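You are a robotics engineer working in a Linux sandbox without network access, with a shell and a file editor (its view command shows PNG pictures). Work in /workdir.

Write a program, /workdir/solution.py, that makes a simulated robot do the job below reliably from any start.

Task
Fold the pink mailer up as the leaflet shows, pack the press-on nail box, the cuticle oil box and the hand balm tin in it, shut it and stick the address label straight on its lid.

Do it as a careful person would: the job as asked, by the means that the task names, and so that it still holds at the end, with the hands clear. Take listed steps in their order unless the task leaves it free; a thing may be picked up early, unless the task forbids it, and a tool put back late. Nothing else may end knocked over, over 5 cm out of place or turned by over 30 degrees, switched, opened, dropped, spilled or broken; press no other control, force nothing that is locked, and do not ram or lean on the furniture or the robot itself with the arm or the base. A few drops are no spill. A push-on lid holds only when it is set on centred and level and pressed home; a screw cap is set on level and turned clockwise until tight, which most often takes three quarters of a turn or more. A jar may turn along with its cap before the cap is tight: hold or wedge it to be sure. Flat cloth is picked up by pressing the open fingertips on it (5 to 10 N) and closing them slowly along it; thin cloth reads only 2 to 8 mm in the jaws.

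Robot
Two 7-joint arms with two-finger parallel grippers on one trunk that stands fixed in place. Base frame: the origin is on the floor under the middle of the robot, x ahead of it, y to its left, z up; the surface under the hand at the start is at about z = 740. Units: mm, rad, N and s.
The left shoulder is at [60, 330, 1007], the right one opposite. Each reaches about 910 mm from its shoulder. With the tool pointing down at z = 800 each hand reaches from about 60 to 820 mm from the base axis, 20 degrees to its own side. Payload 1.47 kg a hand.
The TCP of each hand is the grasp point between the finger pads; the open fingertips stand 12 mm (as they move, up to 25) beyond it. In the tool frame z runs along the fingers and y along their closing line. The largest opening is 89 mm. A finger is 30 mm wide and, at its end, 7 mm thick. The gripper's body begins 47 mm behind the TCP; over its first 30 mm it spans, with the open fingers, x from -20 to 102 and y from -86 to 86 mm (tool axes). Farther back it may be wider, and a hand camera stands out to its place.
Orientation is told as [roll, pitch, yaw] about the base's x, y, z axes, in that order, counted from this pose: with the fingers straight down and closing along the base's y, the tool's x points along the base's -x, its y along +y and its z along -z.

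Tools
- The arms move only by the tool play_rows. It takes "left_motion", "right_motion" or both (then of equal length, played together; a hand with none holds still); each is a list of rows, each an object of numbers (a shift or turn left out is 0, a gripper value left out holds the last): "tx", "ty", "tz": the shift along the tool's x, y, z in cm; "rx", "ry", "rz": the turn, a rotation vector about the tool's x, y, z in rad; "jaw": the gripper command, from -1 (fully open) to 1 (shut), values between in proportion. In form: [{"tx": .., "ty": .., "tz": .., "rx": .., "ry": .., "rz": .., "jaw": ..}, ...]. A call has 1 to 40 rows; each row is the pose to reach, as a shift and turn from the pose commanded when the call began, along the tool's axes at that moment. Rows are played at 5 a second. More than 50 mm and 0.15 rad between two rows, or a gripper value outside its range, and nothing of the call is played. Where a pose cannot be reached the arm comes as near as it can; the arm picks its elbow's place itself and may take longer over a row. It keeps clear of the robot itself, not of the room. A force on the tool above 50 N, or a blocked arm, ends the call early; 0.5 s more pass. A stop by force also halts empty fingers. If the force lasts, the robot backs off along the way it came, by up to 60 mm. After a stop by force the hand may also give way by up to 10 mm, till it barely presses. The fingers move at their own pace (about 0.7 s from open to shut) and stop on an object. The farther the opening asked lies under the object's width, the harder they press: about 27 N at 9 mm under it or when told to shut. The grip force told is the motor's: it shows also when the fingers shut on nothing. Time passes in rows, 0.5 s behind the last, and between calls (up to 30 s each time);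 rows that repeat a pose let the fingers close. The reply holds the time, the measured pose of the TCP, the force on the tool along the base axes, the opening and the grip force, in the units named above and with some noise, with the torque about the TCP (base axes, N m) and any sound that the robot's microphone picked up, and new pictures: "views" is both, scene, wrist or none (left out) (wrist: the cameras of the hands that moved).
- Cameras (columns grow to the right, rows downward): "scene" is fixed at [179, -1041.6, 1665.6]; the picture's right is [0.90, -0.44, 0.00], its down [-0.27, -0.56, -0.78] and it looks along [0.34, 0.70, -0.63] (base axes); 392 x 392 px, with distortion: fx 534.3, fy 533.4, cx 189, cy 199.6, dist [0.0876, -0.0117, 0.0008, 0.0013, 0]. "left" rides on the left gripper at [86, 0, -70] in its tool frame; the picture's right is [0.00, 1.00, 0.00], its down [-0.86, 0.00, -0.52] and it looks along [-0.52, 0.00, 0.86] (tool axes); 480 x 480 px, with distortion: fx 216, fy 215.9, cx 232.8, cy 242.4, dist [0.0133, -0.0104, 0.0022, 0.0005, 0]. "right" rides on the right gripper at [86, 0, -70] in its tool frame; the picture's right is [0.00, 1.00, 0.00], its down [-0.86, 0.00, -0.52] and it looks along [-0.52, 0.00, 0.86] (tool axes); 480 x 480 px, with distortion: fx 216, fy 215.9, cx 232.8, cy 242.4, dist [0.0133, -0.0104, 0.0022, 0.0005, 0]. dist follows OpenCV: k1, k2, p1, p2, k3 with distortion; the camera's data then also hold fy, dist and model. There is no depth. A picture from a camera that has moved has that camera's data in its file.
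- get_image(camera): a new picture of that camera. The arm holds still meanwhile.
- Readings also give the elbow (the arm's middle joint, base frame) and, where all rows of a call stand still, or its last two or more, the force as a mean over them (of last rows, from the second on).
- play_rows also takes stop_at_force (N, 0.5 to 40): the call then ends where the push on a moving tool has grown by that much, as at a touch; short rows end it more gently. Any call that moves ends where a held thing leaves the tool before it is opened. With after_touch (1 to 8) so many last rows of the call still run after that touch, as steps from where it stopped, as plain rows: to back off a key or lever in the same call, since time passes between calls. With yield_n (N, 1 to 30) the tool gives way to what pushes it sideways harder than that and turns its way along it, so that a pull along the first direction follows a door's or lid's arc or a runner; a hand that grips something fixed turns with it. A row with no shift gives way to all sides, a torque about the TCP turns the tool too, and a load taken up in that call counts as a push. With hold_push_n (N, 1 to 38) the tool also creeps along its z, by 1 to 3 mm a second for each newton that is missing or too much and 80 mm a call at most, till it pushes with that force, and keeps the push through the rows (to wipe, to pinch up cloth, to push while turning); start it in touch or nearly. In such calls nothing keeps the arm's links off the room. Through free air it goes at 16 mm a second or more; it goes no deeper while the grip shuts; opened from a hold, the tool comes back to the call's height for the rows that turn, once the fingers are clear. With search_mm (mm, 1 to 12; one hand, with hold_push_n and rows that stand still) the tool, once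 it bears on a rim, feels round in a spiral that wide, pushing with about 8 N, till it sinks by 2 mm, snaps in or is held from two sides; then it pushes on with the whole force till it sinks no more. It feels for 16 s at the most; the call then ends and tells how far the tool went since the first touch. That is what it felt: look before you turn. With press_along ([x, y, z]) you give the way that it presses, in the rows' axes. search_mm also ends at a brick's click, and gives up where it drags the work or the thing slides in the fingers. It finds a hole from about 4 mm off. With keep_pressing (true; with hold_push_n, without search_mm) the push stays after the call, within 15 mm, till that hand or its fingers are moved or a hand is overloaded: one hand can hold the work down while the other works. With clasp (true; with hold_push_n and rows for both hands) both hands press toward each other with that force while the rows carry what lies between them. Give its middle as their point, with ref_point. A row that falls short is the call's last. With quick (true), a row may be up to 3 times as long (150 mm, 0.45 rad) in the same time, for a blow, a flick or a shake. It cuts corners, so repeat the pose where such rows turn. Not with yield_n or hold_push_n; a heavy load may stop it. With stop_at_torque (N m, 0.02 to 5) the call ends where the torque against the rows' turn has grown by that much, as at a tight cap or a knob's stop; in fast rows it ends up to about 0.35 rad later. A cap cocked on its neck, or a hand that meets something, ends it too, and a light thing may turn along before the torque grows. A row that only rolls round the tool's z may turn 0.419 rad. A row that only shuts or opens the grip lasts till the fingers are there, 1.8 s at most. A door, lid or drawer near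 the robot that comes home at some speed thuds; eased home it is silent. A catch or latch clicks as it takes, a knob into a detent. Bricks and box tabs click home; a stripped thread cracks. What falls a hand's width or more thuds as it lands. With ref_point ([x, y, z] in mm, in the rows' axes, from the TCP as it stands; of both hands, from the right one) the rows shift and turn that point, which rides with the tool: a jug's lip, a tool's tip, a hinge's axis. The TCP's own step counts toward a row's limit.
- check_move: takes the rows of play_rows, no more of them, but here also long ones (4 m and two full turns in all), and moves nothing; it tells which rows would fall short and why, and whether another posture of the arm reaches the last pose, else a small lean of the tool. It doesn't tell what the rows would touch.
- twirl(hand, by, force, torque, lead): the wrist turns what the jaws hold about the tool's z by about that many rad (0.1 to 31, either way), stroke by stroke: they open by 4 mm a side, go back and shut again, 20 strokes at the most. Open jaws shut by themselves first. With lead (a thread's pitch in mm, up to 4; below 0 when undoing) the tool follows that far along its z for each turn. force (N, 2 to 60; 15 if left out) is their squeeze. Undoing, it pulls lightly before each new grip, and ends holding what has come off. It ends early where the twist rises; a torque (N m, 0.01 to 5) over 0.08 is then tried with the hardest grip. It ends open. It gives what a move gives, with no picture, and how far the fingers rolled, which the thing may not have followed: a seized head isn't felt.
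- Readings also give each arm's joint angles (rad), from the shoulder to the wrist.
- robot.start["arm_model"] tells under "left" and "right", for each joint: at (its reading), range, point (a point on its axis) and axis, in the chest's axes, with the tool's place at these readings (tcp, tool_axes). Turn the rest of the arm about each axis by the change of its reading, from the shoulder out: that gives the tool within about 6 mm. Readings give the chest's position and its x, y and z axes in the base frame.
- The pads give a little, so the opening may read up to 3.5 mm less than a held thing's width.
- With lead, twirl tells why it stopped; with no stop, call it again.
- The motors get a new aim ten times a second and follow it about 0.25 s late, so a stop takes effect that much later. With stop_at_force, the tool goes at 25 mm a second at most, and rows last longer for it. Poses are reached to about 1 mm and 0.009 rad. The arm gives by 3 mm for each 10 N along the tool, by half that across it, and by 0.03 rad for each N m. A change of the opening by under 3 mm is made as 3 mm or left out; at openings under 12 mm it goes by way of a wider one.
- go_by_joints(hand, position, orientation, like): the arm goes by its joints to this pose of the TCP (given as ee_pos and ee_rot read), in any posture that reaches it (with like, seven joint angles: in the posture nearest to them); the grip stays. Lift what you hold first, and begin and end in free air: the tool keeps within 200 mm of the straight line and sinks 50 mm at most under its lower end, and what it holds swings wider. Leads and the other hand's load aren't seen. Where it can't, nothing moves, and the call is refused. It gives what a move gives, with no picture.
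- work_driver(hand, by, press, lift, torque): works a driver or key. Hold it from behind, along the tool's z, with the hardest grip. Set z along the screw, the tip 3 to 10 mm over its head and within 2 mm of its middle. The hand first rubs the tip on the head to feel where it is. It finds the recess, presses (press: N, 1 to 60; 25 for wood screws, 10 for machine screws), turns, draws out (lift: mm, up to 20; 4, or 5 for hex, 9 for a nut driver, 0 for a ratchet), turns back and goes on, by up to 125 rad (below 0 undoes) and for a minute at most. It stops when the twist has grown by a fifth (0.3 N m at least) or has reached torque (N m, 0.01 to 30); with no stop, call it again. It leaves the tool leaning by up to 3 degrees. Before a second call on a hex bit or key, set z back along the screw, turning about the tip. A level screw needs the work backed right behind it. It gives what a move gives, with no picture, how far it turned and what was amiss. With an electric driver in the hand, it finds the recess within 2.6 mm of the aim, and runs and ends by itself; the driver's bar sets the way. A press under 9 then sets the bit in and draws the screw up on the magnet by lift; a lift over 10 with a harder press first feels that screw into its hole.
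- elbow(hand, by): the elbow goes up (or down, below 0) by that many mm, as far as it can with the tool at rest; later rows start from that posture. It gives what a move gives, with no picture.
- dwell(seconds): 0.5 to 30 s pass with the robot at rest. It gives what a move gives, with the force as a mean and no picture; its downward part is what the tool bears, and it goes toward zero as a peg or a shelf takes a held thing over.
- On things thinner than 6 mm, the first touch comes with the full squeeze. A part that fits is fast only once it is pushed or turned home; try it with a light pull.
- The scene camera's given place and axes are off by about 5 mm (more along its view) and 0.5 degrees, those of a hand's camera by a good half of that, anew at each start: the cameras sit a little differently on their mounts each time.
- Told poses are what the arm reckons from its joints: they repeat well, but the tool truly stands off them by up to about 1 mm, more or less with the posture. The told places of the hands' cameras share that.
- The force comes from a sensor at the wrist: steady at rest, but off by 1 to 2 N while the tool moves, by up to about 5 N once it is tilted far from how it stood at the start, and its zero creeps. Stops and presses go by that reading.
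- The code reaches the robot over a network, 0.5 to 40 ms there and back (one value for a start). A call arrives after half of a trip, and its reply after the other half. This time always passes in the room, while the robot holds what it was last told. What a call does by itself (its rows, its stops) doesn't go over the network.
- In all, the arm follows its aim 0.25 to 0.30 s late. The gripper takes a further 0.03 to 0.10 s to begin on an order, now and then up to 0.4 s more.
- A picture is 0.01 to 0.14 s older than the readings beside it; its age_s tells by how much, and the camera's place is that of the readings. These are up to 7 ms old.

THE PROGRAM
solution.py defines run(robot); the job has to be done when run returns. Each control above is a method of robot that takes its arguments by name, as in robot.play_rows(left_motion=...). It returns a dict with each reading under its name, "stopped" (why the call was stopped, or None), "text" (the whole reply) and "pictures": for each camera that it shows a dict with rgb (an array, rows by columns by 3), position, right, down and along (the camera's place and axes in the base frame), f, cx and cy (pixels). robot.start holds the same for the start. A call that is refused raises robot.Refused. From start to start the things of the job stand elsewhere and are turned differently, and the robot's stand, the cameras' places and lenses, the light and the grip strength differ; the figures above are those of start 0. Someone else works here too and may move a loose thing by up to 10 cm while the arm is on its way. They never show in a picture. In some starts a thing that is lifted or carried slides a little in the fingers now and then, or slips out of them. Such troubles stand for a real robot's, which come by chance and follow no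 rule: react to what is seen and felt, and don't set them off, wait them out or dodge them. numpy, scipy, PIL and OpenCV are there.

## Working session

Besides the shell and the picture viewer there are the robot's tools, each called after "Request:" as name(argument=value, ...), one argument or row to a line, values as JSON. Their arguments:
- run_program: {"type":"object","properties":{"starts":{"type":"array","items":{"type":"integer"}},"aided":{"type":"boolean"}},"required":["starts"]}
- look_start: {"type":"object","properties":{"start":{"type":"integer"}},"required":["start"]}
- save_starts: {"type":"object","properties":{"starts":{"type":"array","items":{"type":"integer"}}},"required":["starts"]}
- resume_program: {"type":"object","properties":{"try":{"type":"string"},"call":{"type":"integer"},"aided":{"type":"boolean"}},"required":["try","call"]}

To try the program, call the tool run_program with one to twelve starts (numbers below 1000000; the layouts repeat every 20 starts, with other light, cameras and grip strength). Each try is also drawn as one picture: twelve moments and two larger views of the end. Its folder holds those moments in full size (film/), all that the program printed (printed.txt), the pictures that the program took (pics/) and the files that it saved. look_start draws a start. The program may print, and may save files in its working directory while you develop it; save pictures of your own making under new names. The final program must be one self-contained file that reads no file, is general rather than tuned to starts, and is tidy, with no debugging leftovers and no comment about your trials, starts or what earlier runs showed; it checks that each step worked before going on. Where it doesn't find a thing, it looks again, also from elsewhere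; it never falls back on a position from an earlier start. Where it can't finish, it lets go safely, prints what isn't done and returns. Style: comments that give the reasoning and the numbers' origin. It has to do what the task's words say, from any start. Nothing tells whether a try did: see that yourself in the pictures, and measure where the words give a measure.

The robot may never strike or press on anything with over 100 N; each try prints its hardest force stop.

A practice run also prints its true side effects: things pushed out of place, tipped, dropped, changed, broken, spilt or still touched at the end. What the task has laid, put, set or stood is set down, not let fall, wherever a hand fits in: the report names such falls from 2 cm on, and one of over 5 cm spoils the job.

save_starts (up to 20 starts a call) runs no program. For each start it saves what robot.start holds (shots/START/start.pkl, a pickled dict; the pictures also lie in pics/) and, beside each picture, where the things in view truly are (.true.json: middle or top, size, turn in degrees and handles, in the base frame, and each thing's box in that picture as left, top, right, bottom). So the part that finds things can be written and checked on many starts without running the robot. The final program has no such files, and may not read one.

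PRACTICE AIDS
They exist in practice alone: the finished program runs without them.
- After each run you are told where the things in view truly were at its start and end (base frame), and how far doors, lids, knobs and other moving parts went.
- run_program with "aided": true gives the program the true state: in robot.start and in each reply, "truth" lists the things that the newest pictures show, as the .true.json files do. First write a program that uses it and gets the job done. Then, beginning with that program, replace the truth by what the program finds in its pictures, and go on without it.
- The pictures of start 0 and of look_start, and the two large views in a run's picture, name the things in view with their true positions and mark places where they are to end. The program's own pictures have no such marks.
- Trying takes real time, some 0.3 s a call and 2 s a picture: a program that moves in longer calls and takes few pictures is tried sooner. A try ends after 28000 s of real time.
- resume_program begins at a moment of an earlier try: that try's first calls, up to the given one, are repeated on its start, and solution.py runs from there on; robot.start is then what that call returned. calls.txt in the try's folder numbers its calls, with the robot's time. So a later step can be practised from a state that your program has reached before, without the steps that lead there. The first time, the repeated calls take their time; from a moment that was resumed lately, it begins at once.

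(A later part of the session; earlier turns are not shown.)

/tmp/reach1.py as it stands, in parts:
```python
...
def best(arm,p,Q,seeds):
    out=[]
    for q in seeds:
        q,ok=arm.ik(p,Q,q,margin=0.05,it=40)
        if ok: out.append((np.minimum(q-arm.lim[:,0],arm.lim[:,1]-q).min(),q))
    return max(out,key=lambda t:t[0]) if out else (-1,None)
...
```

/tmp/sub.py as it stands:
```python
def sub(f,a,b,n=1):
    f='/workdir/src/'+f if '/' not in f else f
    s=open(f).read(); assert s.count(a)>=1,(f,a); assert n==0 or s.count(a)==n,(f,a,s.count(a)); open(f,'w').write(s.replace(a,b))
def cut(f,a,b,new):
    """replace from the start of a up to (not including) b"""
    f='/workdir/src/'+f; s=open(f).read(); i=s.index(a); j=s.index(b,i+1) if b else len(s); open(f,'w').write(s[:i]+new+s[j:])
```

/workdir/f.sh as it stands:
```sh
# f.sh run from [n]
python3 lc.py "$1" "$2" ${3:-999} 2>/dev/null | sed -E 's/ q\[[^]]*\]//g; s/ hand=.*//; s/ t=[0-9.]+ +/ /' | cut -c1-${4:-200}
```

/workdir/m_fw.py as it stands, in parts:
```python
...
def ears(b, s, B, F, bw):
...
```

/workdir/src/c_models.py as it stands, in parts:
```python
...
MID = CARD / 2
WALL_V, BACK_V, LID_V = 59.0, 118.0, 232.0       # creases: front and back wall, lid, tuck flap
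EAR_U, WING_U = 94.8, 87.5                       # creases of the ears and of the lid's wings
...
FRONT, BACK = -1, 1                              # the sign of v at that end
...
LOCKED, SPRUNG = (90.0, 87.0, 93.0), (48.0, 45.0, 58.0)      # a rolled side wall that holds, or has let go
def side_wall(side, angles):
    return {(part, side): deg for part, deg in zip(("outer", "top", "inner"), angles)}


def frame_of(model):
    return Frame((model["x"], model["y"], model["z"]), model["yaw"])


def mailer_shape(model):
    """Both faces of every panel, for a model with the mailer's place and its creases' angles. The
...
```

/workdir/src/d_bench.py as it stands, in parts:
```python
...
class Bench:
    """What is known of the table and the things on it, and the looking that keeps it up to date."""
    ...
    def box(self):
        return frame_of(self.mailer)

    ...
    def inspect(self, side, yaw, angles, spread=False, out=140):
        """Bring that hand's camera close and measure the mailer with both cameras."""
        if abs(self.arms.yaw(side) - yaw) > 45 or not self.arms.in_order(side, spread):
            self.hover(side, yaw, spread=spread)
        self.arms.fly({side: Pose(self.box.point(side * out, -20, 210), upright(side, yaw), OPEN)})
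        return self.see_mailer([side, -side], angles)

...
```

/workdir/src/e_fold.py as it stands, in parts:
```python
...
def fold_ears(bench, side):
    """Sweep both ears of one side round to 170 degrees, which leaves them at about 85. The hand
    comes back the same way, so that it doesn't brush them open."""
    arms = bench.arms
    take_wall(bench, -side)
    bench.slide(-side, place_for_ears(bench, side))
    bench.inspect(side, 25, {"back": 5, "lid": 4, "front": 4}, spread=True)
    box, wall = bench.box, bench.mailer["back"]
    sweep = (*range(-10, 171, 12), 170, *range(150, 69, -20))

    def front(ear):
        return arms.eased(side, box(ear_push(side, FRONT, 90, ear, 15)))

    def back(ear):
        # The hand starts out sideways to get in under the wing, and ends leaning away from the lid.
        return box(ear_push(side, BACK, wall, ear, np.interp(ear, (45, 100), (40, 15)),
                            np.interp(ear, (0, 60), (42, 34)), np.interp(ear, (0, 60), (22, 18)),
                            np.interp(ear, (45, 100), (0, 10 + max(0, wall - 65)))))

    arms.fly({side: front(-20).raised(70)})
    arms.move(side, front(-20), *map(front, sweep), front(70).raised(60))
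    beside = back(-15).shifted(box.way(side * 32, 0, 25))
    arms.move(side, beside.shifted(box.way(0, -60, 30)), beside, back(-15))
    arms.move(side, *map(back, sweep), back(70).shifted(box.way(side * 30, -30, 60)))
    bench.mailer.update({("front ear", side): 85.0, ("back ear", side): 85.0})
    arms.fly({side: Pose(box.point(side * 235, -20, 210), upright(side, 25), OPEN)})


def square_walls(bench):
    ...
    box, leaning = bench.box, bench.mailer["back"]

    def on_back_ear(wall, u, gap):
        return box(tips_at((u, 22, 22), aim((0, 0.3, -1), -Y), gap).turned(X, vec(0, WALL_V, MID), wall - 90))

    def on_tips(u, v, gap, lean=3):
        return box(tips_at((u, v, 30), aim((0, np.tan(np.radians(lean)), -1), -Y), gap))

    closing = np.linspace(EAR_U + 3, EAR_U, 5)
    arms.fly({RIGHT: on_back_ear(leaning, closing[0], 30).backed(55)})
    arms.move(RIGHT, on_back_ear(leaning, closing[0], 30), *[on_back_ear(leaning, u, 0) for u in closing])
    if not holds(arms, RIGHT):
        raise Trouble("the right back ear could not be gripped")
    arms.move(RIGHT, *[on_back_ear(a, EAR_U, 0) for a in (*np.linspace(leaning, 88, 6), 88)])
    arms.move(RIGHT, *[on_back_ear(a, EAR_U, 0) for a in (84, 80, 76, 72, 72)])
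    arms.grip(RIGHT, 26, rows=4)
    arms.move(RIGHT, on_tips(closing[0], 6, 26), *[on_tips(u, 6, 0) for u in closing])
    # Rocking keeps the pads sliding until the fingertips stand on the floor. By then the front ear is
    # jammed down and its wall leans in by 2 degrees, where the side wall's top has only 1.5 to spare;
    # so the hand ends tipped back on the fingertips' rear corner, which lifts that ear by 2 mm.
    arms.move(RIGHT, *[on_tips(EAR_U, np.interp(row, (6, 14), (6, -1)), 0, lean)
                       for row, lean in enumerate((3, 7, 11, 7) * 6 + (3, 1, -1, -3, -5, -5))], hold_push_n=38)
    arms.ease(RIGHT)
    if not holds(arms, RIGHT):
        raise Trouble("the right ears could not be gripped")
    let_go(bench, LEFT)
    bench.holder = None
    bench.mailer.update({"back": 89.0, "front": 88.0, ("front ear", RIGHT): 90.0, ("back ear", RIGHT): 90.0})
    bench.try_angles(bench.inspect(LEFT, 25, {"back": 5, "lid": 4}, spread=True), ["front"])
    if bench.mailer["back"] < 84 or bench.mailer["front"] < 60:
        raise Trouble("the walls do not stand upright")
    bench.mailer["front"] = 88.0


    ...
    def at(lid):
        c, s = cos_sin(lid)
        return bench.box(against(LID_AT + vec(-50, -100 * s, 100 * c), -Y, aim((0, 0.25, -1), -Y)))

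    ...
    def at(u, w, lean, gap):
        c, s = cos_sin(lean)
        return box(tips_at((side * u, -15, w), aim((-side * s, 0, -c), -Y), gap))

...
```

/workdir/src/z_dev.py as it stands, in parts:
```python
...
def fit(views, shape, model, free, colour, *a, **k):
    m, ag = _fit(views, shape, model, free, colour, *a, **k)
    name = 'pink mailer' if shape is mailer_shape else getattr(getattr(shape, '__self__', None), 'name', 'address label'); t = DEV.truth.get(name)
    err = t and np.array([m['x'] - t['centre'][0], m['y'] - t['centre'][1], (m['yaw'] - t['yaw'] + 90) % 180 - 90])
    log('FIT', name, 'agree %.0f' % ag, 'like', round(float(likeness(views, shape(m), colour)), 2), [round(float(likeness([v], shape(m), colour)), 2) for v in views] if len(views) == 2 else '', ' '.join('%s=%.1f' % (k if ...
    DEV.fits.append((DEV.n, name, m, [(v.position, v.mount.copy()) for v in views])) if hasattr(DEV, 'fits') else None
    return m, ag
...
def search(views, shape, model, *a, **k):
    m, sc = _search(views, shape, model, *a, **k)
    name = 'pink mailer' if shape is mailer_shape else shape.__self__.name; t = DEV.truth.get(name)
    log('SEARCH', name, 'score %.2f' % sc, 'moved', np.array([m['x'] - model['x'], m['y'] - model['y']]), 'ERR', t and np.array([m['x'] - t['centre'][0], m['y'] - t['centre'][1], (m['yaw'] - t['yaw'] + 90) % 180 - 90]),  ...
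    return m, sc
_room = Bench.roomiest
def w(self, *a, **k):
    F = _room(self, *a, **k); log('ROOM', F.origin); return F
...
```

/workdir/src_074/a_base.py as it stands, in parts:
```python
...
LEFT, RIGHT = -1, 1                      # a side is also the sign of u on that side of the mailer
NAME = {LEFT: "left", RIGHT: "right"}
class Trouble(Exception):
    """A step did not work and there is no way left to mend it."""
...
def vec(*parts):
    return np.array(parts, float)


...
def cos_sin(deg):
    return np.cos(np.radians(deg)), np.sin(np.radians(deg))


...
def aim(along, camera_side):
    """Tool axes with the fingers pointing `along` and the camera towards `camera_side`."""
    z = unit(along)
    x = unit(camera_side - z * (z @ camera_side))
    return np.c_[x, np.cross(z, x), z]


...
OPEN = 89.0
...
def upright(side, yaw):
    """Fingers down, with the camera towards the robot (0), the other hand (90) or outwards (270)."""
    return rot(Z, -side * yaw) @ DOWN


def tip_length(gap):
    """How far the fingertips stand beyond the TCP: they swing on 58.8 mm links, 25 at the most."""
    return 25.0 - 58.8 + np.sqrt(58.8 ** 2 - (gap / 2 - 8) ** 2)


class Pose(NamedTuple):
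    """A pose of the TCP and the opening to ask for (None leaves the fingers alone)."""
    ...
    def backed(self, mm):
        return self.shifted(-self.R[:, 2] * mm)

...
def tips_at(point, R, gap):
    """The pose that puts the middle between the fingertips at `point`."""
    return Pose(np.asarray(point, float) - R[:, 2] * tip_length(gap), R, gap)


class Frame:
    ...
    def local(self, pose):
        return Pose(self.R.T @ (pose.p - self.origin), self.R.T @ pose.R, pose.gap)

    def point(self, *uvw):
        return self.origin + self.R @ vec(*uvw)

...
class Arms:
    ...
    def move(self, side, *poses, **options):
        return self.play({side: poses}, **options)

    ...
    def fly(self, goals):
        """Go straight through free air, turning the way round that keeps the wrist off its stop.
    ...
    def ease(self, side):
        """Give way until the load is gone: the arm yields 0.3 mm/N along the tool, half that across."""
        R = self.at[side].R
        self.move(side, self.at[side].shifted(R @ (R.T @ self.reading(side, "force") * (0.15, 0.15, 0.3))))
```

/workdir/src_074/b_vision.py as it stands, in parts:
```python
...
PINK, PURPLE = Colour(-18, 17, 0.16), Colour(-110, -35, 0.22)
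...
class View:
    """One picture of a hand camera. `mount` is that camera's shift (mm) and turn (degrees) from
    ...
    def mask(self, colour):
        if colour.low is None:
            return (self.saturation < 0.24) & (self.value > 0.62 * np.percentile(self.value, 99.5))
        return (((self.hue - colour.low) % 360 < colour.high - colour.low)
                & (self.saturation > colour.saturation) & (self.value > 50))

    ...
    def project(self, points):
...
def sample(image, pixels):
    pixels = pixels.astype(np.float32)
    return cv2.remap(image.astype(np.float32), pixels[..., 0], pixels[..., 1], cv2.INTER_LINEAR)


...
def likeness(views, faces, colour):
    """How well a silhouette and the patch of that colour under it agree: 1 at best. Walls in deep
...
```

```bash
cd /workdir; for r in runs/077_*; do echo $r; sh f.sh ${r#runs/077_start} x 2>/dev/null >/dev/null; awk '/hold_push_n=38/{f=1} f&&/FIT pink/{print; n++} n>=2{exit}' $r/log.txt | cut -c1-220; done
```

```text
runs/077_start40
FIT pink mailer agree 555 like 0.99 [0.99, 1.0] x=452.9 y=-77.3 yaw=-89.5 back=84.1 lid=-0.4 ERR [-0.1  0.7  0.5] BW=88.4 FW=86.6 LBE=80.8 LFE=84.4 L=-7.5 RBE=89.7 RFE=89.9
FIT pink mailer agree 555 like 1.0 [0.99, 1.0] x=453.7 y=-77.0 yaw=-90.2 back=86.2 lid=-4.5 front=88.0 ERR [-0.3  1.  -0.2] BW=88.3 FW=86.5 LBE=80.8 LFE=84.4 L=-7.5 RBE=89.4 RFE=89.4
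runs/077_start47
FIT pink mailer agree 426 like 0.99 [0.99, 0.99] x=422.3 y=-62.7 yaw=-90.0 back=83.7 lid=-1.9 ERR [-0.7  1.3  0. ] BW=90.6 FW=87.6 LBE=80.7 LFE=84.2 L=-13.4 RBE=89.7 RFE=89.5
FIT pink mailer agree 942 like 0.99 [0.98, 0.99] x=422.8 y=-62.8 yaw=-90.3 front=37.0 back=68.7 lid=-1.8 ERR [-0.2  0.2 -0.3] BW=68.6 FW=39.6 LBE=80.7 LFE=84.2 RBE=83.2 RFE=83.9
runs/077_start58
FIT pink mailer agree 468 like 0.99 [0.99, 0.99] x=439.0 y=-44.0 yaw=-90.3 back=85.0 lid=-2.4 ERR [1.  3.  0.7] BW=91.1 FW=88.8 LBE=80.0 LFE=83.4 L=-12.5 RBE=89.7 RFE=89.5
FIT pink mailer agree 525 like 0.99 [0.99, 0.99] x=440.8 y=-42.9 yaw=-91.3 back=85.9 lid=-5.2 front=87.9 ERR [0.8 3.1 0.7] BW=91.0 FW=88.6 LBE=80.0 LFE=83.4 L=-13.6 RBE=88.8 RFE=88.4
runs/077_start61
FIT pink mailer agree 501 like 0.99 [0.99, 0.99] x=496.7 y=-133.0 yaw=-90.1 back=84.5 lid=-0.7 ERR [-0.3  2.  -0.1] BW=90.9 FW=88.8 LBE=80.7 LFE=84.3 L=-12.4 RBE=89.8 RFE=89.7
FIT pink mailer agree 525 like 0.99 [1.0, 0.99] x=498.1 y=-131.7 yaw=-91.3 back=86.4 lid=-5.2 front=87.9 ERR [0.1 2.3 0.7] BW=90.7 FW=88.5 LBE=80.7 LFE=84.3 L=-12.8 RBE=88.9 RFE=88.3
runs/077_start63
FIT pink mailer agree 588 like 0.99 [0.99, 0.99] x=446.5 y=-24.0 yaw=-90.2 back=85.0 lid=-2.7 ERR [-0.5 -0.  -0.2] BW=90.9 FW=88.5 LBE=81.8 LFE=84.0 L=-12.4 RBE=89.6 RFE=89.5
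FIT pink mailer agree 561 like 0.99 [0.99, 1.0] x=449.6 y=-22.4 yaw=-92.1 back=86.5 lid=-5.6 front=88.1 ERR [-0.4  0.6 -0.1] BW=90.7 FW=88.2 LBE=81.8 LFE=84.0 L=-12.8 RBE=88.2 RFE=87.5 RLW=-2.0
runs/077_start65
FIT pink mailer agree 501 like 0.98 [0.99, 0.98] x=449.1 y=-40.5 yaw=-90.2 back=85.0 lid=-0.4 ERR [ 0.1 -0.5 -0.2] BW=87.6 FW=86.6 LBE=82.5 LFE=82.7 L=-5.0 RBE=88.7 RFE=88.9
FIT pink mailer agree 483 like 0.98 [0.99, 0.98] x=449.9 y=-40.2 yaw=-90.7 back=87.1 lid=-4.6 front=87.9 ERR [-0.1 -0.2 -0.7] BW=87.6 FW=86.5 LBE=82.5 LFE=82.7 L=-5.3 RBE=88.6 RFE=88.6
runs/077_start68
FIT pink mailer agree 522 like 0.98 [0.99, 0.97] x=450.7 y=-104.6 yaw=-90.3 back=84.0 lid=-0.3 ERR [-1.3 -1.6 -0.3] BW=91.0 FW=88.3 LBE=82.2 LFE=84.2 L=-11.9 RBE=89.4 RFE=89.3
FIT pink mailer agree 606 like 0.98 [0.99, 0.97] x=453.5 y=-102.8 yaw=-91.8 back=86.1 lid=-4.8 front=88.0 ERR [-0.5 -0.8  0.2] BW=90.9 FW=88.1 LBE=82.2 LFE=84.2 L=-12.7 RBE=88.3 RFE=87.8 RLW=-1.6
runs/077_start76
FIT pink mailer agree 537 like 0.99 [0.99, 0.99] x=402.5 y=-24.9 yaw=-90.2 back=85.4 lid=-2.3 ERR [-0.5 -0.9 -0.2] BW=91.0 FW=88.5 LBE=82.1 LFE=83.5 L=-11.9 RBE=89.7 RFE=89.6
FIT pink mailer agree 522 like 0.99 [0.99, 0.99] x=404.6 y=-24.0 yaw=-91.5 back=86.7 lid=-5.7 front=88.0 ERR [-0.4 -1.  -0.5] BW=90.8 FW=88.2 LBE=82.1 LFE=83.5 L=-12.4 RBE=88.8 RFE=88.4
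```

```bash
cd /workdir; diff src_074/e_fold.py src/e_fold.py; cat sub_helpers.py; ls /tmp/sub.py
```

```text
260c260
<         return box(tips_at((u, v, 28), aim((0, np.tan(np.radians(lean)), -1), -Y), gap))
---
>         return box(tips_at((u, v, 30), aim((0, np.tan(np.radians(lean)), -1), -Y), gap))
271c271,273
<     # Rocking the hand keeps the pads sliding. It follows the ear forward only once that is well down.
---
>     # Rocking keeps the pads sliding until the fingertips stand on the floor. By then the front ear is
>     # jammed down and its wall leans in by 2 degrees, where the side wall's top has only 1.5 to spare;
>     # so the hand ends tipped back on the fingertips' rear corner, which lifts that ear by 2 mm.
273c275
<                        for row, lean in enumerate((3, 7, 11, 7) * 4 + (3,))], hold_push_n=38)
---
>                        for row, lean in enumerate((3, 7, 11, 7) * 6 + (3, 1, -1, -3, -5, -5))], hold_push_n=38)
324c326
<     bench.mailer.update({("outer", side): 50.0, ("top", side): 50.0, ("inner", side): 40.0})
---
>     bench.mailer.update(side_wall(side, SPRUNG))
326,338c328,336
<     for attempt in range(3):
<         arms.move(side, *[at(*key) for key in (ROLL[0], *between(ROLL, 4))])
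<         # Two pinches bend the inner wall home, and its tabs catch in their slots. A push on the
<         # wall's top seats them.
<         for u in (EAR_U - 5, EAR_U):
<             arms.move(side, *[at(u, 14, 0, 0)] * 8, *[at(u, 14, 0, 36)] * 5)
<         arms.move(side, at(EAR_U, 90, 0, 36), *[at(EAR_U, 90, 0, 0)] * 3, at(EAR_U, 70, 0, 0))
<         arms.press(side, 15)
<         arms.move(side, at(EAR_U, 90, 0, 0), *[at(EAR_U, 90, 0, 36)] * 2)
<         if "click" in arms.heard:
<             break
<         arms.move(side, at(EAR_U, 130, 0, 46), at(190, 120, 52, 46))
<     else:
---
>     arms.move(side, *[at(*key) for key in (ROLL[0], *between(ROLL, 4))])
>     # Two pinches bend the inner wall home, and its tabs catch in their slots. A push on the wall's
>     # top seats them.
>     for u in (EAR_U - 5, EAR_U):
>         arms.move(side, *[at(u, 14, 0, 0)] * 8, *[at(u, 14, 0, 36)] * 5)
>     arms.move(side, at(EAR_U, 90, 0, 36), *[at(EAR_U, 90, 0, 0)] * 3, at(EAR_U, 70, 0, 0))
>     arms.press(side, 15)
>     arms.move(side, at(EAR_U, 90, 0, 0), *[at(EAR_U, 90, 0, 36)] * 2)
>     if "click" not in arms.heard:
340,341c338
<     bench.mailer.update({("outer", side): 90.0, ("top", side): 87.0, ("inner", side): 93.0,
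<                          ("front ear", side): 90.0, ("back ear", side): 90.0})
---
>     bench.mailer.update({**side_wall(side, LOCKED), ("front ear", side): 90.0, ("back ear", side): 90.0})
def sub(f,a,b,n=1):
    f='/workdir/src/'+f if '/' not in f else f
    s=open(f).read(); assert s.count(a)>=1,(f,a); assert n==0 or s.count(a)==n,(f,a,s.count(a)); open(f,'w').write(s.replace(a,b))
def cut(f,a,b,new):
    """replace from the start of a up to (not including) b"""
    f='/workdir/src/'+f; s=open(f).read(); i=s.index(a); j=s.index(b,i+1) if b else len(s); open(f,'w').write(s[:i]+new+s[j:])
/tmp/sub.py
```

```bash
cd /workdir; cat > /tmp/e1.py <<'EOF'
import sys; sys.path.insert(0,'/tmp')
from sub import *
cut('e_fold.py','    def on_tips(u, v, gap, lean=3):','    closing = np.linspace(EAR_U + 3', '''    def on_tips(tips, gap, lean=3):
        return box(tips_at(tips, aim((0, np.tan(np.radians(lean)), -1), -Y), gap))

''')
cut('e_fold.py','    arms.move(RIGHT, on_tips(closing[0], 6, 26)','    arms.ease(RIGHT)', '''    arms.move(RIGHT, on_tips((closing[0], 6, 30), 26), *[on_tips((u, 6, 30), 0) for u in closing])
    # Rocking keeps the pads sliding. If the robot stops the hand as it lands on the floor, it is there.
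    with suppress(Trouble):
        arms.move(RIGHT, *[on_tips((EAR_U, np.interp(row, (6, 14), (6, -1)), 30), 0, lean)
                           for row, lean in enumerate((3, 7, 11, 7) * 4 + (3,))], hold_push_n=38)
    # Now the front ear is jammed down and its wall leans in by 2 degrees, where the side wall's top has
    # only 1.5 to spare. So the hand ends tipped back on the fingertips' rear corner, which lifts that
    # ear by 2 mm; its body then leans the lid back by about 10 degrees.
    landed = box.local(arms.at[RIGHT]).backed(-tip_length(0)).p
    arms.move(RIGHT, *[on_tips(landed, 0, lean) for lean in (7, 11, 7, 3) * 2 + (1, -1, -3, -5, -5)], hold_push_n=35)
''')
sub('e_fold.py','''    bench.mailer.update({"back": 89.0, "front": 88.0, ("front ear", RIGHT): 90.0, ("back ear", RIGHT): 90.0})
''','''    bench.mailer.update({"back": 89.0, "front": 88.0, "lid": -10.0,
                         ("front ear", RIGHT): 90.0, ("back ear", RIGHT): 90.0})
''')
sub('e_fold.py','if bench.mailer["back"] < 84 or','if bench.mailer["back"] < 83 or')
EOF
python3 /tmp/e1.py; cat t_afresh.py; cat pic.py
```

```text
import sys,glob,re,json,pickle
src=''.join(open(f).read() for f in sorted(glob.glob('/workdir/src/[a-y]_*.py'))); exec(src)
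def load(d):
    log=open(d+'/log.txt').read(); calls=[(int(m),c) for m,c in re.findall(r'#(\d+) picture (\w+)',log)]
    fs=sorted(glob.glob(d+'/pics/*.png'))[-len(calls):]; return log,dict((c[0],f) for c,f in zip(calls,fs))
def view(f,mount):
    cam=json.load(open(f[:-4]+'.json')); cam['rgb']=cv2.imread(f)[...,::-1]; return View(cam,mount)
for s in (61,63,68,76):
    d='/workdir/runs/074_start%d'%s; log,pics=load(d); fits=pickle.load(open(d+'/fits.pkl','rb'))
    st=pickle.loads(pickle.load(open(d+'/states.pkl','rb'))[5])[2]
    i=log.index('TROUBLE the left wall did not'); calls=[int(m) for m in re.findall(r'#(\d+) picture',log[i:])][2:4]
    m=[f for f in fits if f[0]<calls[0]][-1][2]
    for dx,dy,dyaw in ((0,0,0),(40,50,-15)):
        b=Bench.__new__(Bench); b.mounts=st['mounts']
        b.mailer={**m,**side_wall(LEFT,LOCKED),'x':m['x']+dx,'y':m['y']+dy,'yaw':m['yaw']+dyaw}
        b.look=lambda *sides:[view(pics[calls[s==RIGHT]],b.mounts[s]) for s in sides]
        try: b.see_afresh(); r='ok'
        except Trouble as e: r='FAIL'
        print(s,r,' '.join('%s=%.0f'%(k,b.mailer[k]) for k in ('x','y','yaw','front','back','lid')),b.locked(LEFT),'was %.0f %.0f'%(m['x'],m['y']),'like %.2f'%likeness(b.look(LEFT,RIGHT),mailer_shape(b.mailer),PINK))
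    if s==68:
        m={**[f for f in fits if f[0]==187][0][2],("outer",LEFT):48.,("top",LEFT):45.,("inner",LEFT):58.}
        vs=[view(pics[186],b.mounts[RIGHT]),view(pics[187],b.mounts[LEFT])]
        m,ag=fit(vs,mailer_shape,m,dict(x=5,y=5,yaw=3,back=5,lid=4,front=4),PINK); print(ag,[likeness([v],mailer_shape(m),PINK) for v in vs],m['back'],m['lid'])
# pic.py run_start call [call...] [size]: montage of pictures taken by those calls -> v/a.png
import sys,glob,re,cv2,numpy as np
d=sorted(glob.glob('/workdir/runs/'+(sys.argv[1].replace('_','_start') if '_' in sys.argv[1] else sys.argv[1]+'*')))[-1]
calls=[int(m) for m in re.findall(r'#(\d+) picture',open(d+'/log.txt').read())]
fs=sorted(glob.glob(d+'/pics/*.png'))[-len(calls):]
S=640
want=[a for a in sys.argv[2:] if not a.startswith('s')]
for a in sys.argv[2:]:
    if a.startswith('s'): S=int(a[1:])
sel=[fs[min(range(len(calls)),key=lambda i:abs(calls[i]-int(a)))] for a in want]
ims=[cv2.resize(cv2.imread(f),(S,S),interpolation=cv2.INTER_AREA if S<480 else cv2.INTER_CUBIC) for f in sel]
n=min(len(ims),max(1,1280//S))
while len(ims)%n: ims.append(ims[0]*0)
cv2.imwrite('/workdir/v/a.png',np.vstack([np.hstack(ims[i:i+n]) for i in range(0,len(ims),n)])); print(sel)
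```

```bash
cd /workdir; cat > t_ears.py <<'EOF'
import sys,glob,re,json,pickle
src=''.join(open(f).read() for f in sorted(glob.glob('/workdir/src/[a-y]_*.py'))); exec(src)
def load(d):
    log=open(d+'/log.txt').read(); calls=[(int(m),c) for m,c in re.findall(r'#(\d+) picture (\w+)',log)]
    fs=sorted(glob.glob(d+'/pics/*.png'))[-len(calls):]; return log,dict((c[0],(f,c[1])) for c,f in zip(calls,fs))
def view(f,mount):
    cam=json.load(open(f[:-4]+'.json')); cam['rgb']=cv2.imread(f)[...,::-1]; return View(cam,mount)
for d in sorted(glob.glob('/workdir/runs/074_*')+glob.glob('/workdir/runs/073_*')):
    log,pics=load(d); fits=pickle.load(open(d+'/fits.pkl','rb')); S=pickle.load(open(d+'/states.pkl','rb'))
    if 5 not in S: continue
    st=pickle.loads(S[5])[2]; out=[]
    for step,pat,side in ((3,r'fold_ears:\d+/inspect(:\d+)?/fly',LEFT),(4,r'fold_ears:\d+/inspect(:\d+)?/fly',RIGHT),(5,r'square_walls:\d+/inspect(:\d+)?/fly\S* t=\S+ +r',RIGHT)):
        i=log.index('==== STEP %d'%step); m=re.search(pat,log[i:]); j=i+m.end()
        calls=[int(m) for m in re.findall(r'#(\d+) picture',log[j:])][:2]
        model=[f for f in fits if f[0]==calls[1]][0][2]
        vs=[view(pics[c][0],st['mounts'][LEFT if pics[c][1]=='left' else RIGHT]) for c in calls]
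        for ear in ('front ear','back ear'):
            l=[likeness(vs[:1],mailer_shape({**model,(ear,side):float(a)}),PINK) for a in (0,30,85)]
            out.append('%5.1f,%5.1f'%(1000*(l[2]-l[0]),1000*(l[2]-l[1])))
        out.append('|')
    print(d[-2:],' '.join(out))
EOF
python3 t_ears.py
```

```text
40  -0.1, -0.0 -22.8,-18.9 |   0.0,  0.0 -16.2,-15.6 |  -0.1, -0.0   2.0,  0.8 |
47   0.0,  0.0 -23.0,-18.6 |   0.1,  0.0   2.5,  3.0 |  -0.6, -0.0   6.1,  2.7 |
49  -0.1, -0.0 -23.8,-19.3 |   0.1,  0.0   0.0,  0.0 |   0.0,  0.0  -0.8, -1.1 |
50   0.2, -0.0 -23.3,-19.5 |  -0.0, -0.0 -13.0,-15.3 |  -0.0, -0.0  10.4,  3.5 |
51  -0.0,  0.0 -22.7,-19.3 |   0.1,  0.0   3.0,  2.6 |  -0.0, -0.0   3.1,  2.0 |
52  -0.1, -0.0 -23.7,-19.8 |  -0.1,  0.0   5.1,  3.9 |   0.0,  0.0   4.7,  2.3 |
54   0.2, -0.0 -23.4,-19.3 |   0.3,  0.0   8.2,  7.7 |  -0.0, -0.0   9.0,  3.6 |
55   0.2,  0.0 -23.7,-20.1 |   0.0,  0.0   2.5,  2.0 |   0.1,  0.0   4.3,  2.3 |
57  -0.0, -0.0 -23.3,-18.8 |   0.1,  0.0   4.9,  4.9 |  -0.3, -0.0  -1.8, -1.7 |
58  -0.1, -0.0 -23.3,-18.8 |   0.1,  0.0   4.9,  4.5 |  -0.2, -0.0   6.1,  3.0 |
61   0.4, -0.0 -23.0,-18.8 |   0.0,  0.0   5.7,  4.4 |  -0.1,  0.0  10.3,  3.8 |
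62   0.0,  0.0 -22.9,-19.0 |  -0.0, -0.0   9.0,  8.3 |   0.2,  0.0   6.6,  2.9 |
63   0.3, -0.0 -23.5,-19.2 |   0.1,  0.0   5.4,  5.1 |  -0.3, -0.0   7.0,  3.8 |
64  -0.0, -0.0 -23.6,-19.2 |  -0.0, -0.0 -12.0,-13.7 |  -0.0, -0.0   4.7,  1.7 |
65  -0.0, -0.0 -21.6,-20.5 |   0.1,  0.0   2.7,  3.3 |   0.0,  0.0  11.6,  5.0 |
66  -0.2, -0.1 -23.9,-19.7 |   0.1,  0.0   2.5,  2.1 |  -0.0, -0.0   2.5,  1.7 |
68  -0.0,  0.0 -23.7,-20.1 |  -0.0, -0.0   4.2,  2.4 |   0.0,  0.0   9.3,  3.1 |
70  -0.0, -0.0 -23.5,-19.2 |   0.1,  0.0 -16.7,-16.2 |  -0.0, -0.0   4.7,  2.8 |
73   0.2, -0.0 -22.6,-19.1 |   0.1,  0.0   4.2,  3.6 |   0.0,  0.0   8.7,  4.0 |
76   0.0,  0.0 -23.2,-19.5 |   0.1,  0.0   2.9,  3.3 |   0.0,  0.0  10.7,  4.0 |
79  -0.2, -0.0 -22.8,-19.7 |  -0.0, -0.0   6.6,  6.2 |  -0.4, -0.0   3.9,  1.8 |
81  -0.1, -0.0 -23.3,-19.3 |   0.1,  0.0   3.3,  2.5 |   0.0,  0.0   7.1,  3.6 |
```

```bash
cd /workdir; sh f.sh 074_62 "==== STEP 3" 40 200 | cut -c1-190; grep -n "picture" runs/074_start62/log.txt | sed -n 20,50p | tr '\n' ' '
```

```text
==== STEP 3 fold the left ears in call 57
#58 take_wall:835/inspect/fly r1   |l[392 -40 797] F[-1 -1 2] w3.3/14 |r[432 -218 950] F[0 0 0] w88.8/0 T BW=59 FW=90 L=5 (451 -78 742 -90 0)
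FIT pink mailer agree 570 like 0.99 [0.99, 1.0] x=451.6 y=-78.5 yaw=-89.9 front=89.5 ERR [ 0.6 -0.5  0.1]
#61 take_wall:839/fly r4   |r[392 -136 850] F[0 0 0] w69.6/0
#62 take_wall:840 r11   |r[392 -118 799] F[1 0 0] w3.3/26
#63 let_go:869/grip l4   |l[392 -40 796] F[0 -1 0] w24.9/0 T FW=89 (452 -78 742 -90 1)
#64 let_go:870 l2   |l[392 -16 862] F[0 -1 0] w24.9/0
ROOM [451.6 -80.  739.9]
#65 slide:744 r3   T (452 -79 742 -90 1)
#66 fold_ears:984/inspect/hover/fly l6   |l[420 210 995] F[0 -1 0] w88.5/0
#67 fold_ears:984/inspect/hover/turn:261 go_by_joints 
#68 fold_ears:984/inspect/fly l4   |l[433 60 950] F[0 0 0] w88.5/0
FIT pink mailer agree 501 like 0.99 [0.97, 0.99] x=451.5 y=-81.2 yaw=-90.1 back=58.6 lid=2.9 front=87.1 ERR [-0.5 -1.2 -0.1]
#71 fold_ears:997/fly l4   |l[366 45 857] F[0 0 0] w0.0/23
#72 fold_ears:998 l26   |l[420 44 848] F[0 -1 0] w0.0/23 T LFE=84
#73 fold_ears:1000 l7   |l[544 66 766] F[0 -1 1] w0.0/22 T BW=60 LBE=6
#74 fold_ears:1001 l25   |l[466 80 852] F[0 -1 0] w0.0/22 T BW=55 LBE=82
#75 fold_ears:1003/fly l5   |l[432 153 950] F[0 -1 0] w88.8/0 T (452 -80 742 -90 1)
==== STEP 4 fold the right ears in call 75
#76 take_wall:835/inspect/hover/fly l2   |l[423 209 995] F[0 0 0] w88.8/0 T BW=56
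#77 take_wall:835/inspect/hover/turn:261 go_by_joints 
#78 take_wall:835/inspect/fly l4   |l[433 59 950] F[0 0 0] w88.8/0 T (452 -80 742 -90 1)
FIT pink mailer agree 459 like 0.98 [0.97, 0.98] x=453.6 y=-80.9 yaw=-89.5 front=87.5 ERR [ 1.6 -1.9  0.5]
#81 take_wall:839/fly l4   |l[392 -22 850] F[0 -1 1] w69.6/0 T (452 -79 742 -90 1)
#82 take_wall:840 l11   |l[393 -41 799] F[-3 0 1] w3.3/25 T (453 -80 742 -90 1)
#83 let_go:869/grip r4   |l[394 -41 800] F[1 -1 1] w3.3/25 |r[393 -119 800] F[0 0 0] w24.9/0 T FW=88 (455 -79 742 -89 1)
#84 let_go:870 r2   |r[393 -144 865] F[0 0 0] w24.9/0 T FW=89
ROOM [396.6 -25.  739.9]
#85 slide:744 l6   |l[337 14 799] F[0 0 2] w3.3/25 T LBE=81 (398 -24 742 -90 1)
#86 fold_ears:984/inspect/hover/fly r5   |r[366 -315 995] F[0 0 0] w88.8/0 T (397 -25 742 -90 1)
#87 fold_ears:984/inspect/hover/turn:261 go_by_joints 
#88 fold_ears:984/inspect/fly r4   |r[377 -165 949] F[0 0 0] w88.8/0 T (397 -24 742 -90 1)
FIT pink mailer agree 432 like 0.99 [0.99, 1.0] x=397.1 y=-26.0 yaw=-89.6 back=56.2 lid=2.0 front=88.3 ERR [ 0.1 -2.   0.4]
#91 fold_ears:997/fly r4   |r[316 -151 857] F[0 0 0] w0.0/21 T (397 -25 742 -90 1)
#92 fold_ears:998 r26   |r[367 -152 847] F[0 0 0] w0.0/21 T RFE=84
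#93 fold_ears:1000 r7   |r[490 -173 764] F[0 0 -1] w0.0/21 T RBE=5 (397 -24 742 -90 1)
#94 fold_ears:1001 r25   |r[413 -186 852] F[0 0 0] w0.0/21 T RBE=81 (398 -25 742 -90 1)
#95 fold_ears:1003/fly r5   |r[379 -261 950] F[0 0 0] w88.8/0 T BW=55 (397 -25 742 -90 1)
==== STEP 5 roll the left side wall call 95
ROOM [451.6 -80.  739.9]
154:#57 picture left 160:#59 picture right 161:#60 picture left 188:#69 picture left 189:#70 picture right 216:#79 picture left 217:#80 picture right 244:#89 picture right 245:#90 picture left 276:#100 picture right 277:#101 picture left 318:#115 picture left 319:#116 picture right 330:#120 picture left 331:#121 picture right 386:#139 picture right 387:#140 picture left 448:#160 picture right 449:#161 picture left 461:#165 picture left 462:#166 picture right 470:#169 picture left 488:#175 picture right 505:#181 picture left 506:#182 picture right 514:#185 picture left 532:#191 picture right 561:#201 picture left 562:#202 picture right 570:#205 picture left 588:#211 picture right 
```

```bash
cd /workdir; python3 pic.py 074_62 69 89 100 115 s420
```

```text
['/workdir/runs/074_start62/pics/085_left.png', '/workdir/runs/074_start62/pics/110_right.png', '/workdir/runs/074_start62/pics/123_right.png', '/workdir/runs/074_start62/pics/141_left.png']
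```

View /workdir/v/a.png

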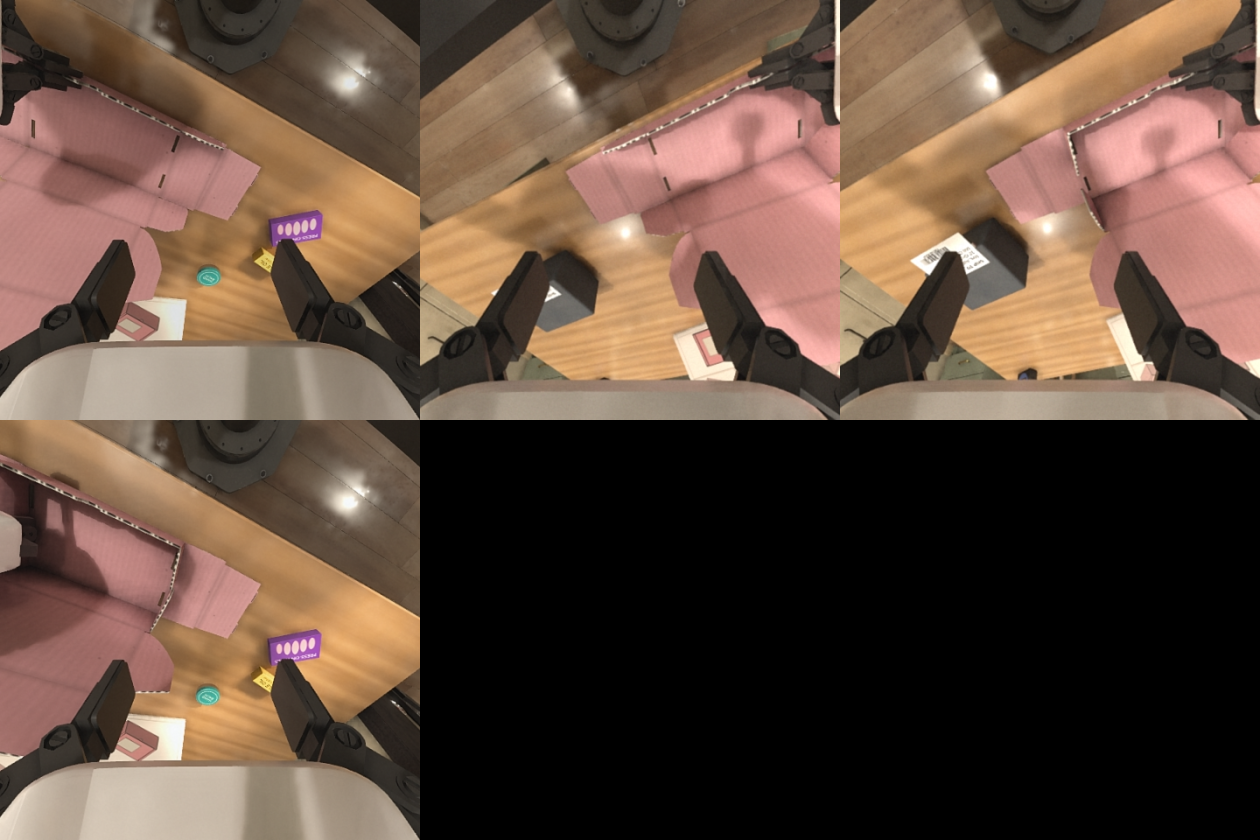

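```bash
cd /workdir; cat > t_ears.py <<'EOF'
import sys,glob,re,json,pickle
src=''.join(open(f).read() for f in sorted(glob.glob('/workdir/src/[a-y]_*.py'))); exec(src)
def load(d):
    log=open(d+'/log.txt').read(); calls=[(int(m),c) for m,c in re.findall(r'#(\d+) picture (\w+)',log)]
    fs=sorted(glob.glob(d+'/pics/*.png'))[-len(calls):]; return log,dict((c[0],(f,c[1])) for c,f in zip(calls,fs))
def view(f,mount):
    cam=json.load(open(f[:-4]+'.json')); cam['rgb']=cv2.imread(f)[...,::-1]; return View(cam,mount)
def on_ear(side,end,wall,ear,out,up):
    c, s = cos_sin(wall)
    along, inward = vec(0, end * c, s), vec(0, -end * s, c)
    c, s = cos_sin(ear)
    return vec(side * EAR_U, end * WALL_V, MID) + along * up + (side * X * c + inward * s) * out
def score(v,model,side,end,mode):
    box=frame_of(model); wall=model['front' if end==FRONT else 'back']; best=[]
    outs=np.arange(20,52.); ups=np.interp(outs+EAR_U,(EAR_U,124.5,150),(116.3,113.9,100.3))-WALL_V
    for ear in range(64,107,2):
        pts=np.array([box.point(*on_ear(side,end,wall,ear,o,u)) for o,u in zip(outs,ups)])
        px=v.project(pts)[None]
        if mode==0: best.append(1-sample(v.mask(PINK),px).mean())
        else: best.append(sample(np.abs((v.hue-np.median(v.hue[v.mask(PINK)])+180)%360-180)>10,px).mean())
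    return max(best)
for d in sorted(glob.glob('/workdir/runs/074_*')+glob.glob('/workdir/runs/073_*')):
    log,pics=load(d); fits=pickle.load(open(d+'/fits.pkl','rb')); S=pickle.load(open(d+'/states.pkl','rb'))
    if 5 not in S: continue
    st=pickle.loads(S[5])[2]; out=[]
    for step,pat,side in ((3,r'fold_ears:\d+/inspect(:\d+)?/fly',LEFT),(4,r'fold_ears:\d+/inspect(:\d+)?/fly',RIGHT),(5,r'square_walls:\d+/inspect(:\d+)?/fly\S* t=\S+ +r',RIGHT),(4,r'take_wall:\d+/inspect(:\d+)?/fly\S* t=\S+ +l',LEFT)):
        i=log.index('==== STEP %d'%step); m=re.search(pat,log[i:]); j=i+m.end()
        calls=[int(m) for m in re.findall(r'#(\d+) picture',log[j:])][:2]
        model=[f for f in fits if f[0]==calls[1]][0][2]
        vs=[view(pics[c][0],st['mounts'][LEFT if pics[c][1]=='left' else RIGHT]) for c in calls]
        out.append(pics[calls[0]][1][0]+str(calls[0]))
        for end in (FRONT,BACK):
            out.append('%.2f/%.2f'%(score(vs[0],model,side,end,0),score(vs[0],model,side,end,1)))
        out.append('|')
    print(d[-2:],' '.join(out))
EOF
python3 t_ears.py
```

```text
40 l70 0.00/0.13 0.00/0.00 | r90 0.00/0.00 0.00/0.00 | r99 0.59/0.97 0.49/0.43 | l80 0.01/0.27 1.00/1.00 |
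47 l69 0.00/0.18 0.00/0.00 | r89 1.00/1.00 1.00/1.00 | r98 0.85/0.99 0.39/0.40 | l79 1.00/1.00 1.00/1.00 |
49 l70 0.00/0.15 0.00/0.00 | r90 0.00/0.00 1.00/1.00 | r99 0.96/1.00 0.41/0.59 | l80 0.00/0.00 0.94/0.98 |
50 l70 0.03/0.14 0.00/0.00 | r90 0.00/0.00 0.00/0.00 | r99 0.94/0.99 0.39/0.43 | l80 0.29/0.53 0.24/0.57 |
51 l70 0.00/0.08 0.00/0.00 | r90 0.00/0.00 1.00/1.00 | r99 0.97/1.00 0.41/0.42 | l80 0.00/0.00 1.00/1.00 |
52 l71 0.15/0.16 0.00/0.00 | r91 0.00/0.00 1.00/1.00 | r102 0.93/1.00 0.38/0.41 | l81 1.00/1.00 0.00/0.00 |
54 l70 0.00/0.03 0.00/0.00 | r90 0.00/0.00 1.00/1.00 | r99 0.81/0.92 0.37/0.38 | l80 0.00/0.00 1.00/1.00 |
55 l69 0.15/0.21 0.00/0.00 | r89 0.00/0.00 1.00/1.00 | r98 0.93/0.97 0.37/0.39 | l79 0.02/0.02 0.94/0.94 |
57 l69 0.00/0.18 0.00/0.00 | r89 1.00/1.00 1.00/1.00 | r98 1.00/1.00 0.38/0.43 | l79 0.59/0.73 1.00/1.00 |
58 l69 0.00/0.14 0.00/0.00 | r89 0.00/0.00 1.00/1.00 | r98 0.73/0.94 0.39/0.42 | l79 0.00/0.00 0.89/0.92 |
61 l70 0.00/0.00 0.00/0.00 | r90 0.00/0.00 1.00/1.00 | r99 0.95/1.00 0.39/0.41 | l80 0.00/0.00 0.98/1.00 |
62 l69 0.20/0.16 0.00/0.00 | r89 0.56/0.56 1.00/1.00 | r100 0.95/0.97 0.41/0.41 | l79 1.00/1.00 0.00/0.00 |
63 l69 0.12/0.21 0.00/0.00 | r89 0.02/0.08 1.00/1.00 | r98 0.69/0.97 0.39/0.42 | l79 0.00/0.00 1.00/1.00 |
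64 l70 0.00/0.20 0.00/0.00 | r90 0.00/0.00 0.00/0.00 | r101 0.72/0.99 0.37/0.41 | l80 0.00/0.00 0.68/0.71 |
65 l69 0.15/0.00 0.00/0.00 | r89 1.00/1.00 1.00/1.00 | r98 0.89/0.79 0.53/0.43 | l79 1.00/1.00 1.00/1.00 |
66 l69 0.00/0.28 0.00/0.00 | r89 0.00/0.00 1.00/1.00 | r98 0.83/1.00 0.40/0.49 | l79 0.00/0.00 1.00/1.00 |
68 l69 0.12/0.12 0.00/0.00 | r89 0.00/0.00 1.00/0.99 | r100 0.95/0.55 0.38/0.36 | l79 0.00/0.00 0.90/0.92 |
70 l70 0.00/0.20 0.00/0.00 | r90 0.00/0.00 0.00/0.00 | r99 0.78/0.96 0.39/0.62 | l80 0.33/0.35 0.35/0.70 |
73 l70 0.17/0.19 0.00/0.00 | r90 0.00/0.00 1.00/1.00 | r99 1.00/1.00 0.40/0.42 | l80 0.00/0.00 1.00/1.00 |
76 l68 0.20/0.23 0.00/0.00 | r88 1.00/1.00 1.00/1.00 | r97 0.98/0.98 0.41/0.41 | l78 1.00/1.00 1.00/1.00 |
79 l69 0.08/0.23 0.00/0.00 | r89 0.58/0.63 1.00/1.00 | r100 0.75/0.99 0.36/0.39 | l79 0.27/0.30 0.50/0.51 |
81 l70 0.10/0.15 0.00/0.00 | r90 0.00/0.00 1.00/1.00 | r99 0.97/1.00 0.38/0.64 | l80 0.00/0.00 0.82/0.85 |
```

```bash
cd /workdir; python3 - <<'EOF'
s=open('t_ears.py').read()
s=s.replace("        model=[f for f in fits if f[0]==calls[1]][0][2]\n","        model=dict([f for f in fits if f[0]==calls[1]][0][2]); model.update({k:float(v) for k,v in re.findall(r' (\\w+)=(-?[\\d.]+)',re.search(r'FIT.*?ERR',log[j:]).group(0))})\n")
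s=s.replace("out.append('%.2f/%.2f'%(score(vs[0],model,side,end,0),score(vs[0],model,side,end,1)))","out.append('%.2f/%.2f'%(score(vs[0],model,side,end,0),score(vs[0],model,side,end,1)))\n        l=[likeness(vs[:1],mailer_shape({**model,('back ear',side):float(a)}),PINK) for a in (0,30,85)]; out.append('%3.0f,%3.0f'%(1000*(l[2]-l[0]),1000*(l[2]-l[1])))")
open('t_ears.py','w').write(s)
EOF
python3 t_ears.py; sed -i 's/DEV.fits.append((DEV.n, name, m, /DEV.fits.append((DEV.n, name, dict(m), /' src/z_dev.py
```

```text
40 l70 0.00/0.14 0.00/0.00 -23,-19 | r90 0.00/0.18 0.00/0.00 -22,-19 | r99 0.59/0.98 1.00/1.00   9,  7 | l80 0.17/0.77 0.34/0.80  29, 13 |
47 l69 0.00/0.18 0.00/0.00 -23,-19 | r89 0.04/0.11 0.00/0.00 -21,-18 | r98 0.85/1.00 1.00/1.00  17, 14 | l79 0.06/0.67 0.04/0.88  25, 12 |
49 l70 0.00/0.15 0.00/0.00 -24,-19 | r90 0.07/0.21 0.00/0.00 -22,-19 | r99 0.96/1.00 1.00/1.00   3,  3 | l80 0.21/0.60 0.27/0.75  25, 11 |
50 l70 0.03/0.14 0.00/0.00 -23,-20 | r90 0.15/0.13 0.00/0.00 -22,-19 | r99 0.96/0.99 1.00/1.00  21, 18 | l80 0.38/0.89 0.15/0.86  30, 12 |
51 l70 0.00/0.08 0.00/0.00 -23,-19 | r90 0.10/0.16 0.00/0.00 -21,-18 | r99 0.96/1.00 1.00/1.00  11,  9 | l80 0.35/0.91 0.45/0.95  29, 13 |
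52 l71 0.15/0.17 0.00/0.00 -24,-20 | r91 0.16/0.19 0.00/0.00 -22,-19 | r102 0.94/1.00 1.00/1.00  14, 12 | l81 0.53/0.75 0.68/0.85  30, 13 |
54 l70 0.00/0.03 0.00/0.00 -23,-19 | r90 0.08/0.15 0.00/0.00 -22,-18 | r99 0.77/0.90 1.00/1.00  20, 17 | l80 0.03/0.35 0.03/0.18  29, 11 |
55 l69 0.15/0.21 0.00/0.00 -24,-20 | r89 0.07/0.16 0.00/0.00 -22,-19 | r98 0.94/0.98 1.00/1.00  12, 11 | l79 0.37/0.92 0.57/0.97  27, 13 |
57 l69 0.00/0.18 0.00/0.00 -23,-19 | r89 0.00/0.15 0.00/0.00 -22,-18 | r98 1.00/1.00 1.00/1.00   1,  0 | l79 0.00/0.54 0.00/0.52  27, 11 |
58 l69 0.00/0.14 0.00/0.00 -23,-19 | r89 0.07/0.15 0.00/0.00 -22,-19 | r98 0.73/0.93 1.00/1.00  15, 13 | l79 0.00/0.48 0.00/0.10  27, 10 |
61 l70 0.00/0.00 0.00/0.00 -23,-19 | r90 0.00/0.00 0.00/0.00 -22,-19 | r99 0.96/1.00 1.00/1.00  21, 17 | l80 0.00/0.25 0.00/0.11  31, 12 |
62 l69 0.19/0.16 0.00/0.00 -23,-19 | r89 0.15/0.19 0.00/0.00 -22,-19 | r100 0.96/0.97 1.00/1.00  16, 14 | l79 0.47/0.84 0.00/0.32  23,  9 |
63 l69 0.11/0.21 0.00/0.00 -24,-19 | r89 0.03/0.19 0.00/0.00 -22,-19 | r98 0.69/0.97 1.00/1.00  16, 15 | l79 0.23/0.33 0.64/0.85  31, 13 |
64 l70 0.00/0.20 0.00/0.00 -24,-19 | r90 0.00/0.02 0.00/0.00 -21,-18 | r101 0.69/0.99 1.00/1.00  14, 12 | l80 0.28/0.47 0.24/0.56  20,  8 |
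65 l69 0.15/0.00 0.00/0.00 -21,-20 | r89 0.14/0.00 0.00/0.00 -20,-19 | r98 0.88/0.78 1.00/1.00  21, 19 | l79 0.29/0.29 0.80/0.80  31, 13 |
66 l69 0.00/0.28 0.00/0.00 -24,-20 | r89 0.00/0.13 0.00/0.00 -20,-18 | r98 0.83/1.00 1.00/1.00   9,  8 | l79 0.00/0.47 0.00/0.48  30, 12 |
68 l69 0.12/0.12 0.00/0.00 -24,-20 | r89 0.00/0.00 0.00/0.00 -20,-17 | r100 0.96/0.50 1.00/1.00  20, 16 | l79 0.42/0.73 0.44/0.75  30, 12 |
70 l70 0.00/0.21 0.00/0.00 -23,-19 | r90 0.13/0.17 0.00/0.00 -22,-19 | r99 0.75/0.97 1.00/1.00  13, 11 | l80 0.48/0.70 0.52/0.87  22, 10 |
73 l70 0.18/0.19 0.00/0.00 -23,-19 | r90 0.20/0.20 0.00/0.00 -21,-18 | r99 0.99/1.00 1.00/1.00  19, 16 | l80 0.44/0.80 0.25/0.79  29, 11 |
76 l68 0.20/0.23 0.00/0.00 -23,-20 | r88 0.11/0.16 0.00/0.00 -22,-19 | r97 0.98/0.98 1.00/1.00  21, 17 | l78 0.13/0.68 0.10/0.79  26,  9 |
79 l69 0.08/0.23 0.00/0.00 -23,-20 | r89 0.00/0.16 0.00/0.00 -22,-18 | r100 0.78/0.99 1.00/1.00  13, 11 | l79 0.15/0.86 0.00/0.78  25, 12 |
81 l70 0.09/0.15 0.00/0.00 -23,-19 | r90 0.00/0.04 0.00/0.00 -21,-19 | r99 0.98/1.00 1.00/1.00  18, 15 | l80 0.28/0.82 0.19/0.84  25,  9 |
```

```bash
cd /workdir; cat > /tmp/e2.py <<'EOF'
import sys; sys.path.insert(0,'/tmp')
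from sub import *
sub('e_fold.py','''    bench.mailer.update({("front ear", side): 85.0, ("back ear", side): 85.0})
    arms.fly({side: Pose(box.point(side * 235, -20, 210), upright(side, 25), OPEN)})
''','''    bench.mailer.update(ears(side, 85.0))
    # An ear that still stands out takes up 2 % of the picture's pink.
    views = bench.inspect(side, 25, {"back": 5, "lid": 4}, spread=True, out=235)[:1]
    folded, flat = (likeness(views, mailer_shape({**bench.mailer, **ears(side, deg)}), PINK) for deg in (85, 0))
    if flat > folded + 0.01:
        bench.mailer.update(ears(side, 0.0))
        raise Trouble(f"the {NAME[side]} ears did not stay folded")
''')
sub('e_fold.py','''    bench.mailer.update({"back": 89.0, "front": 88.0, "lid": -10.0,
                         ("front ear", RIGHT): 90.0, ("back ear", RIGHT): 90.0})
''','''    bench.mailer.update({"back": 89.0, "front": 88.0, "lid": -10.0, **ears(RIGHT, 90.0)})
''')
sub('e_fold.py','''{**side_wall(side, LOCKED), ("front ear", side): 90.0, ("back ear", side): 90.0}''','''{**side_wall(side, LOCKED), **ears(side, 90.0)}''')
sub('c_models.py','''def frame_of(model):''','''def ears(side, deg):
    return {("front ear", side): deg, ("back ear", side): deg}


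def frame_of(model):''')
sub('z_dev.py','''_room = Bench.roomiest
''','''_ears = fold_ears
def fold_ears(bench, side):
    inspect = bench.inspect; seen = []
    bench.inspect = lambda *a, **k: seen.append(inspect(*a, **k)) or seen[-1]
    try: _ears(bench, side)
    finally:
        del bench.inspect
        if seen: log('EARS', side, [round(float(likeness(seen[-1][:1], mailer_shape({**bench.mailer, **ears(side, d)}), PINK)), 3) for d in (85, 0)])
_room = Bench.roomiest
''')
EOF
python3 /tmp/e2.py; python3 mk.py
```

```text
(no output)
```

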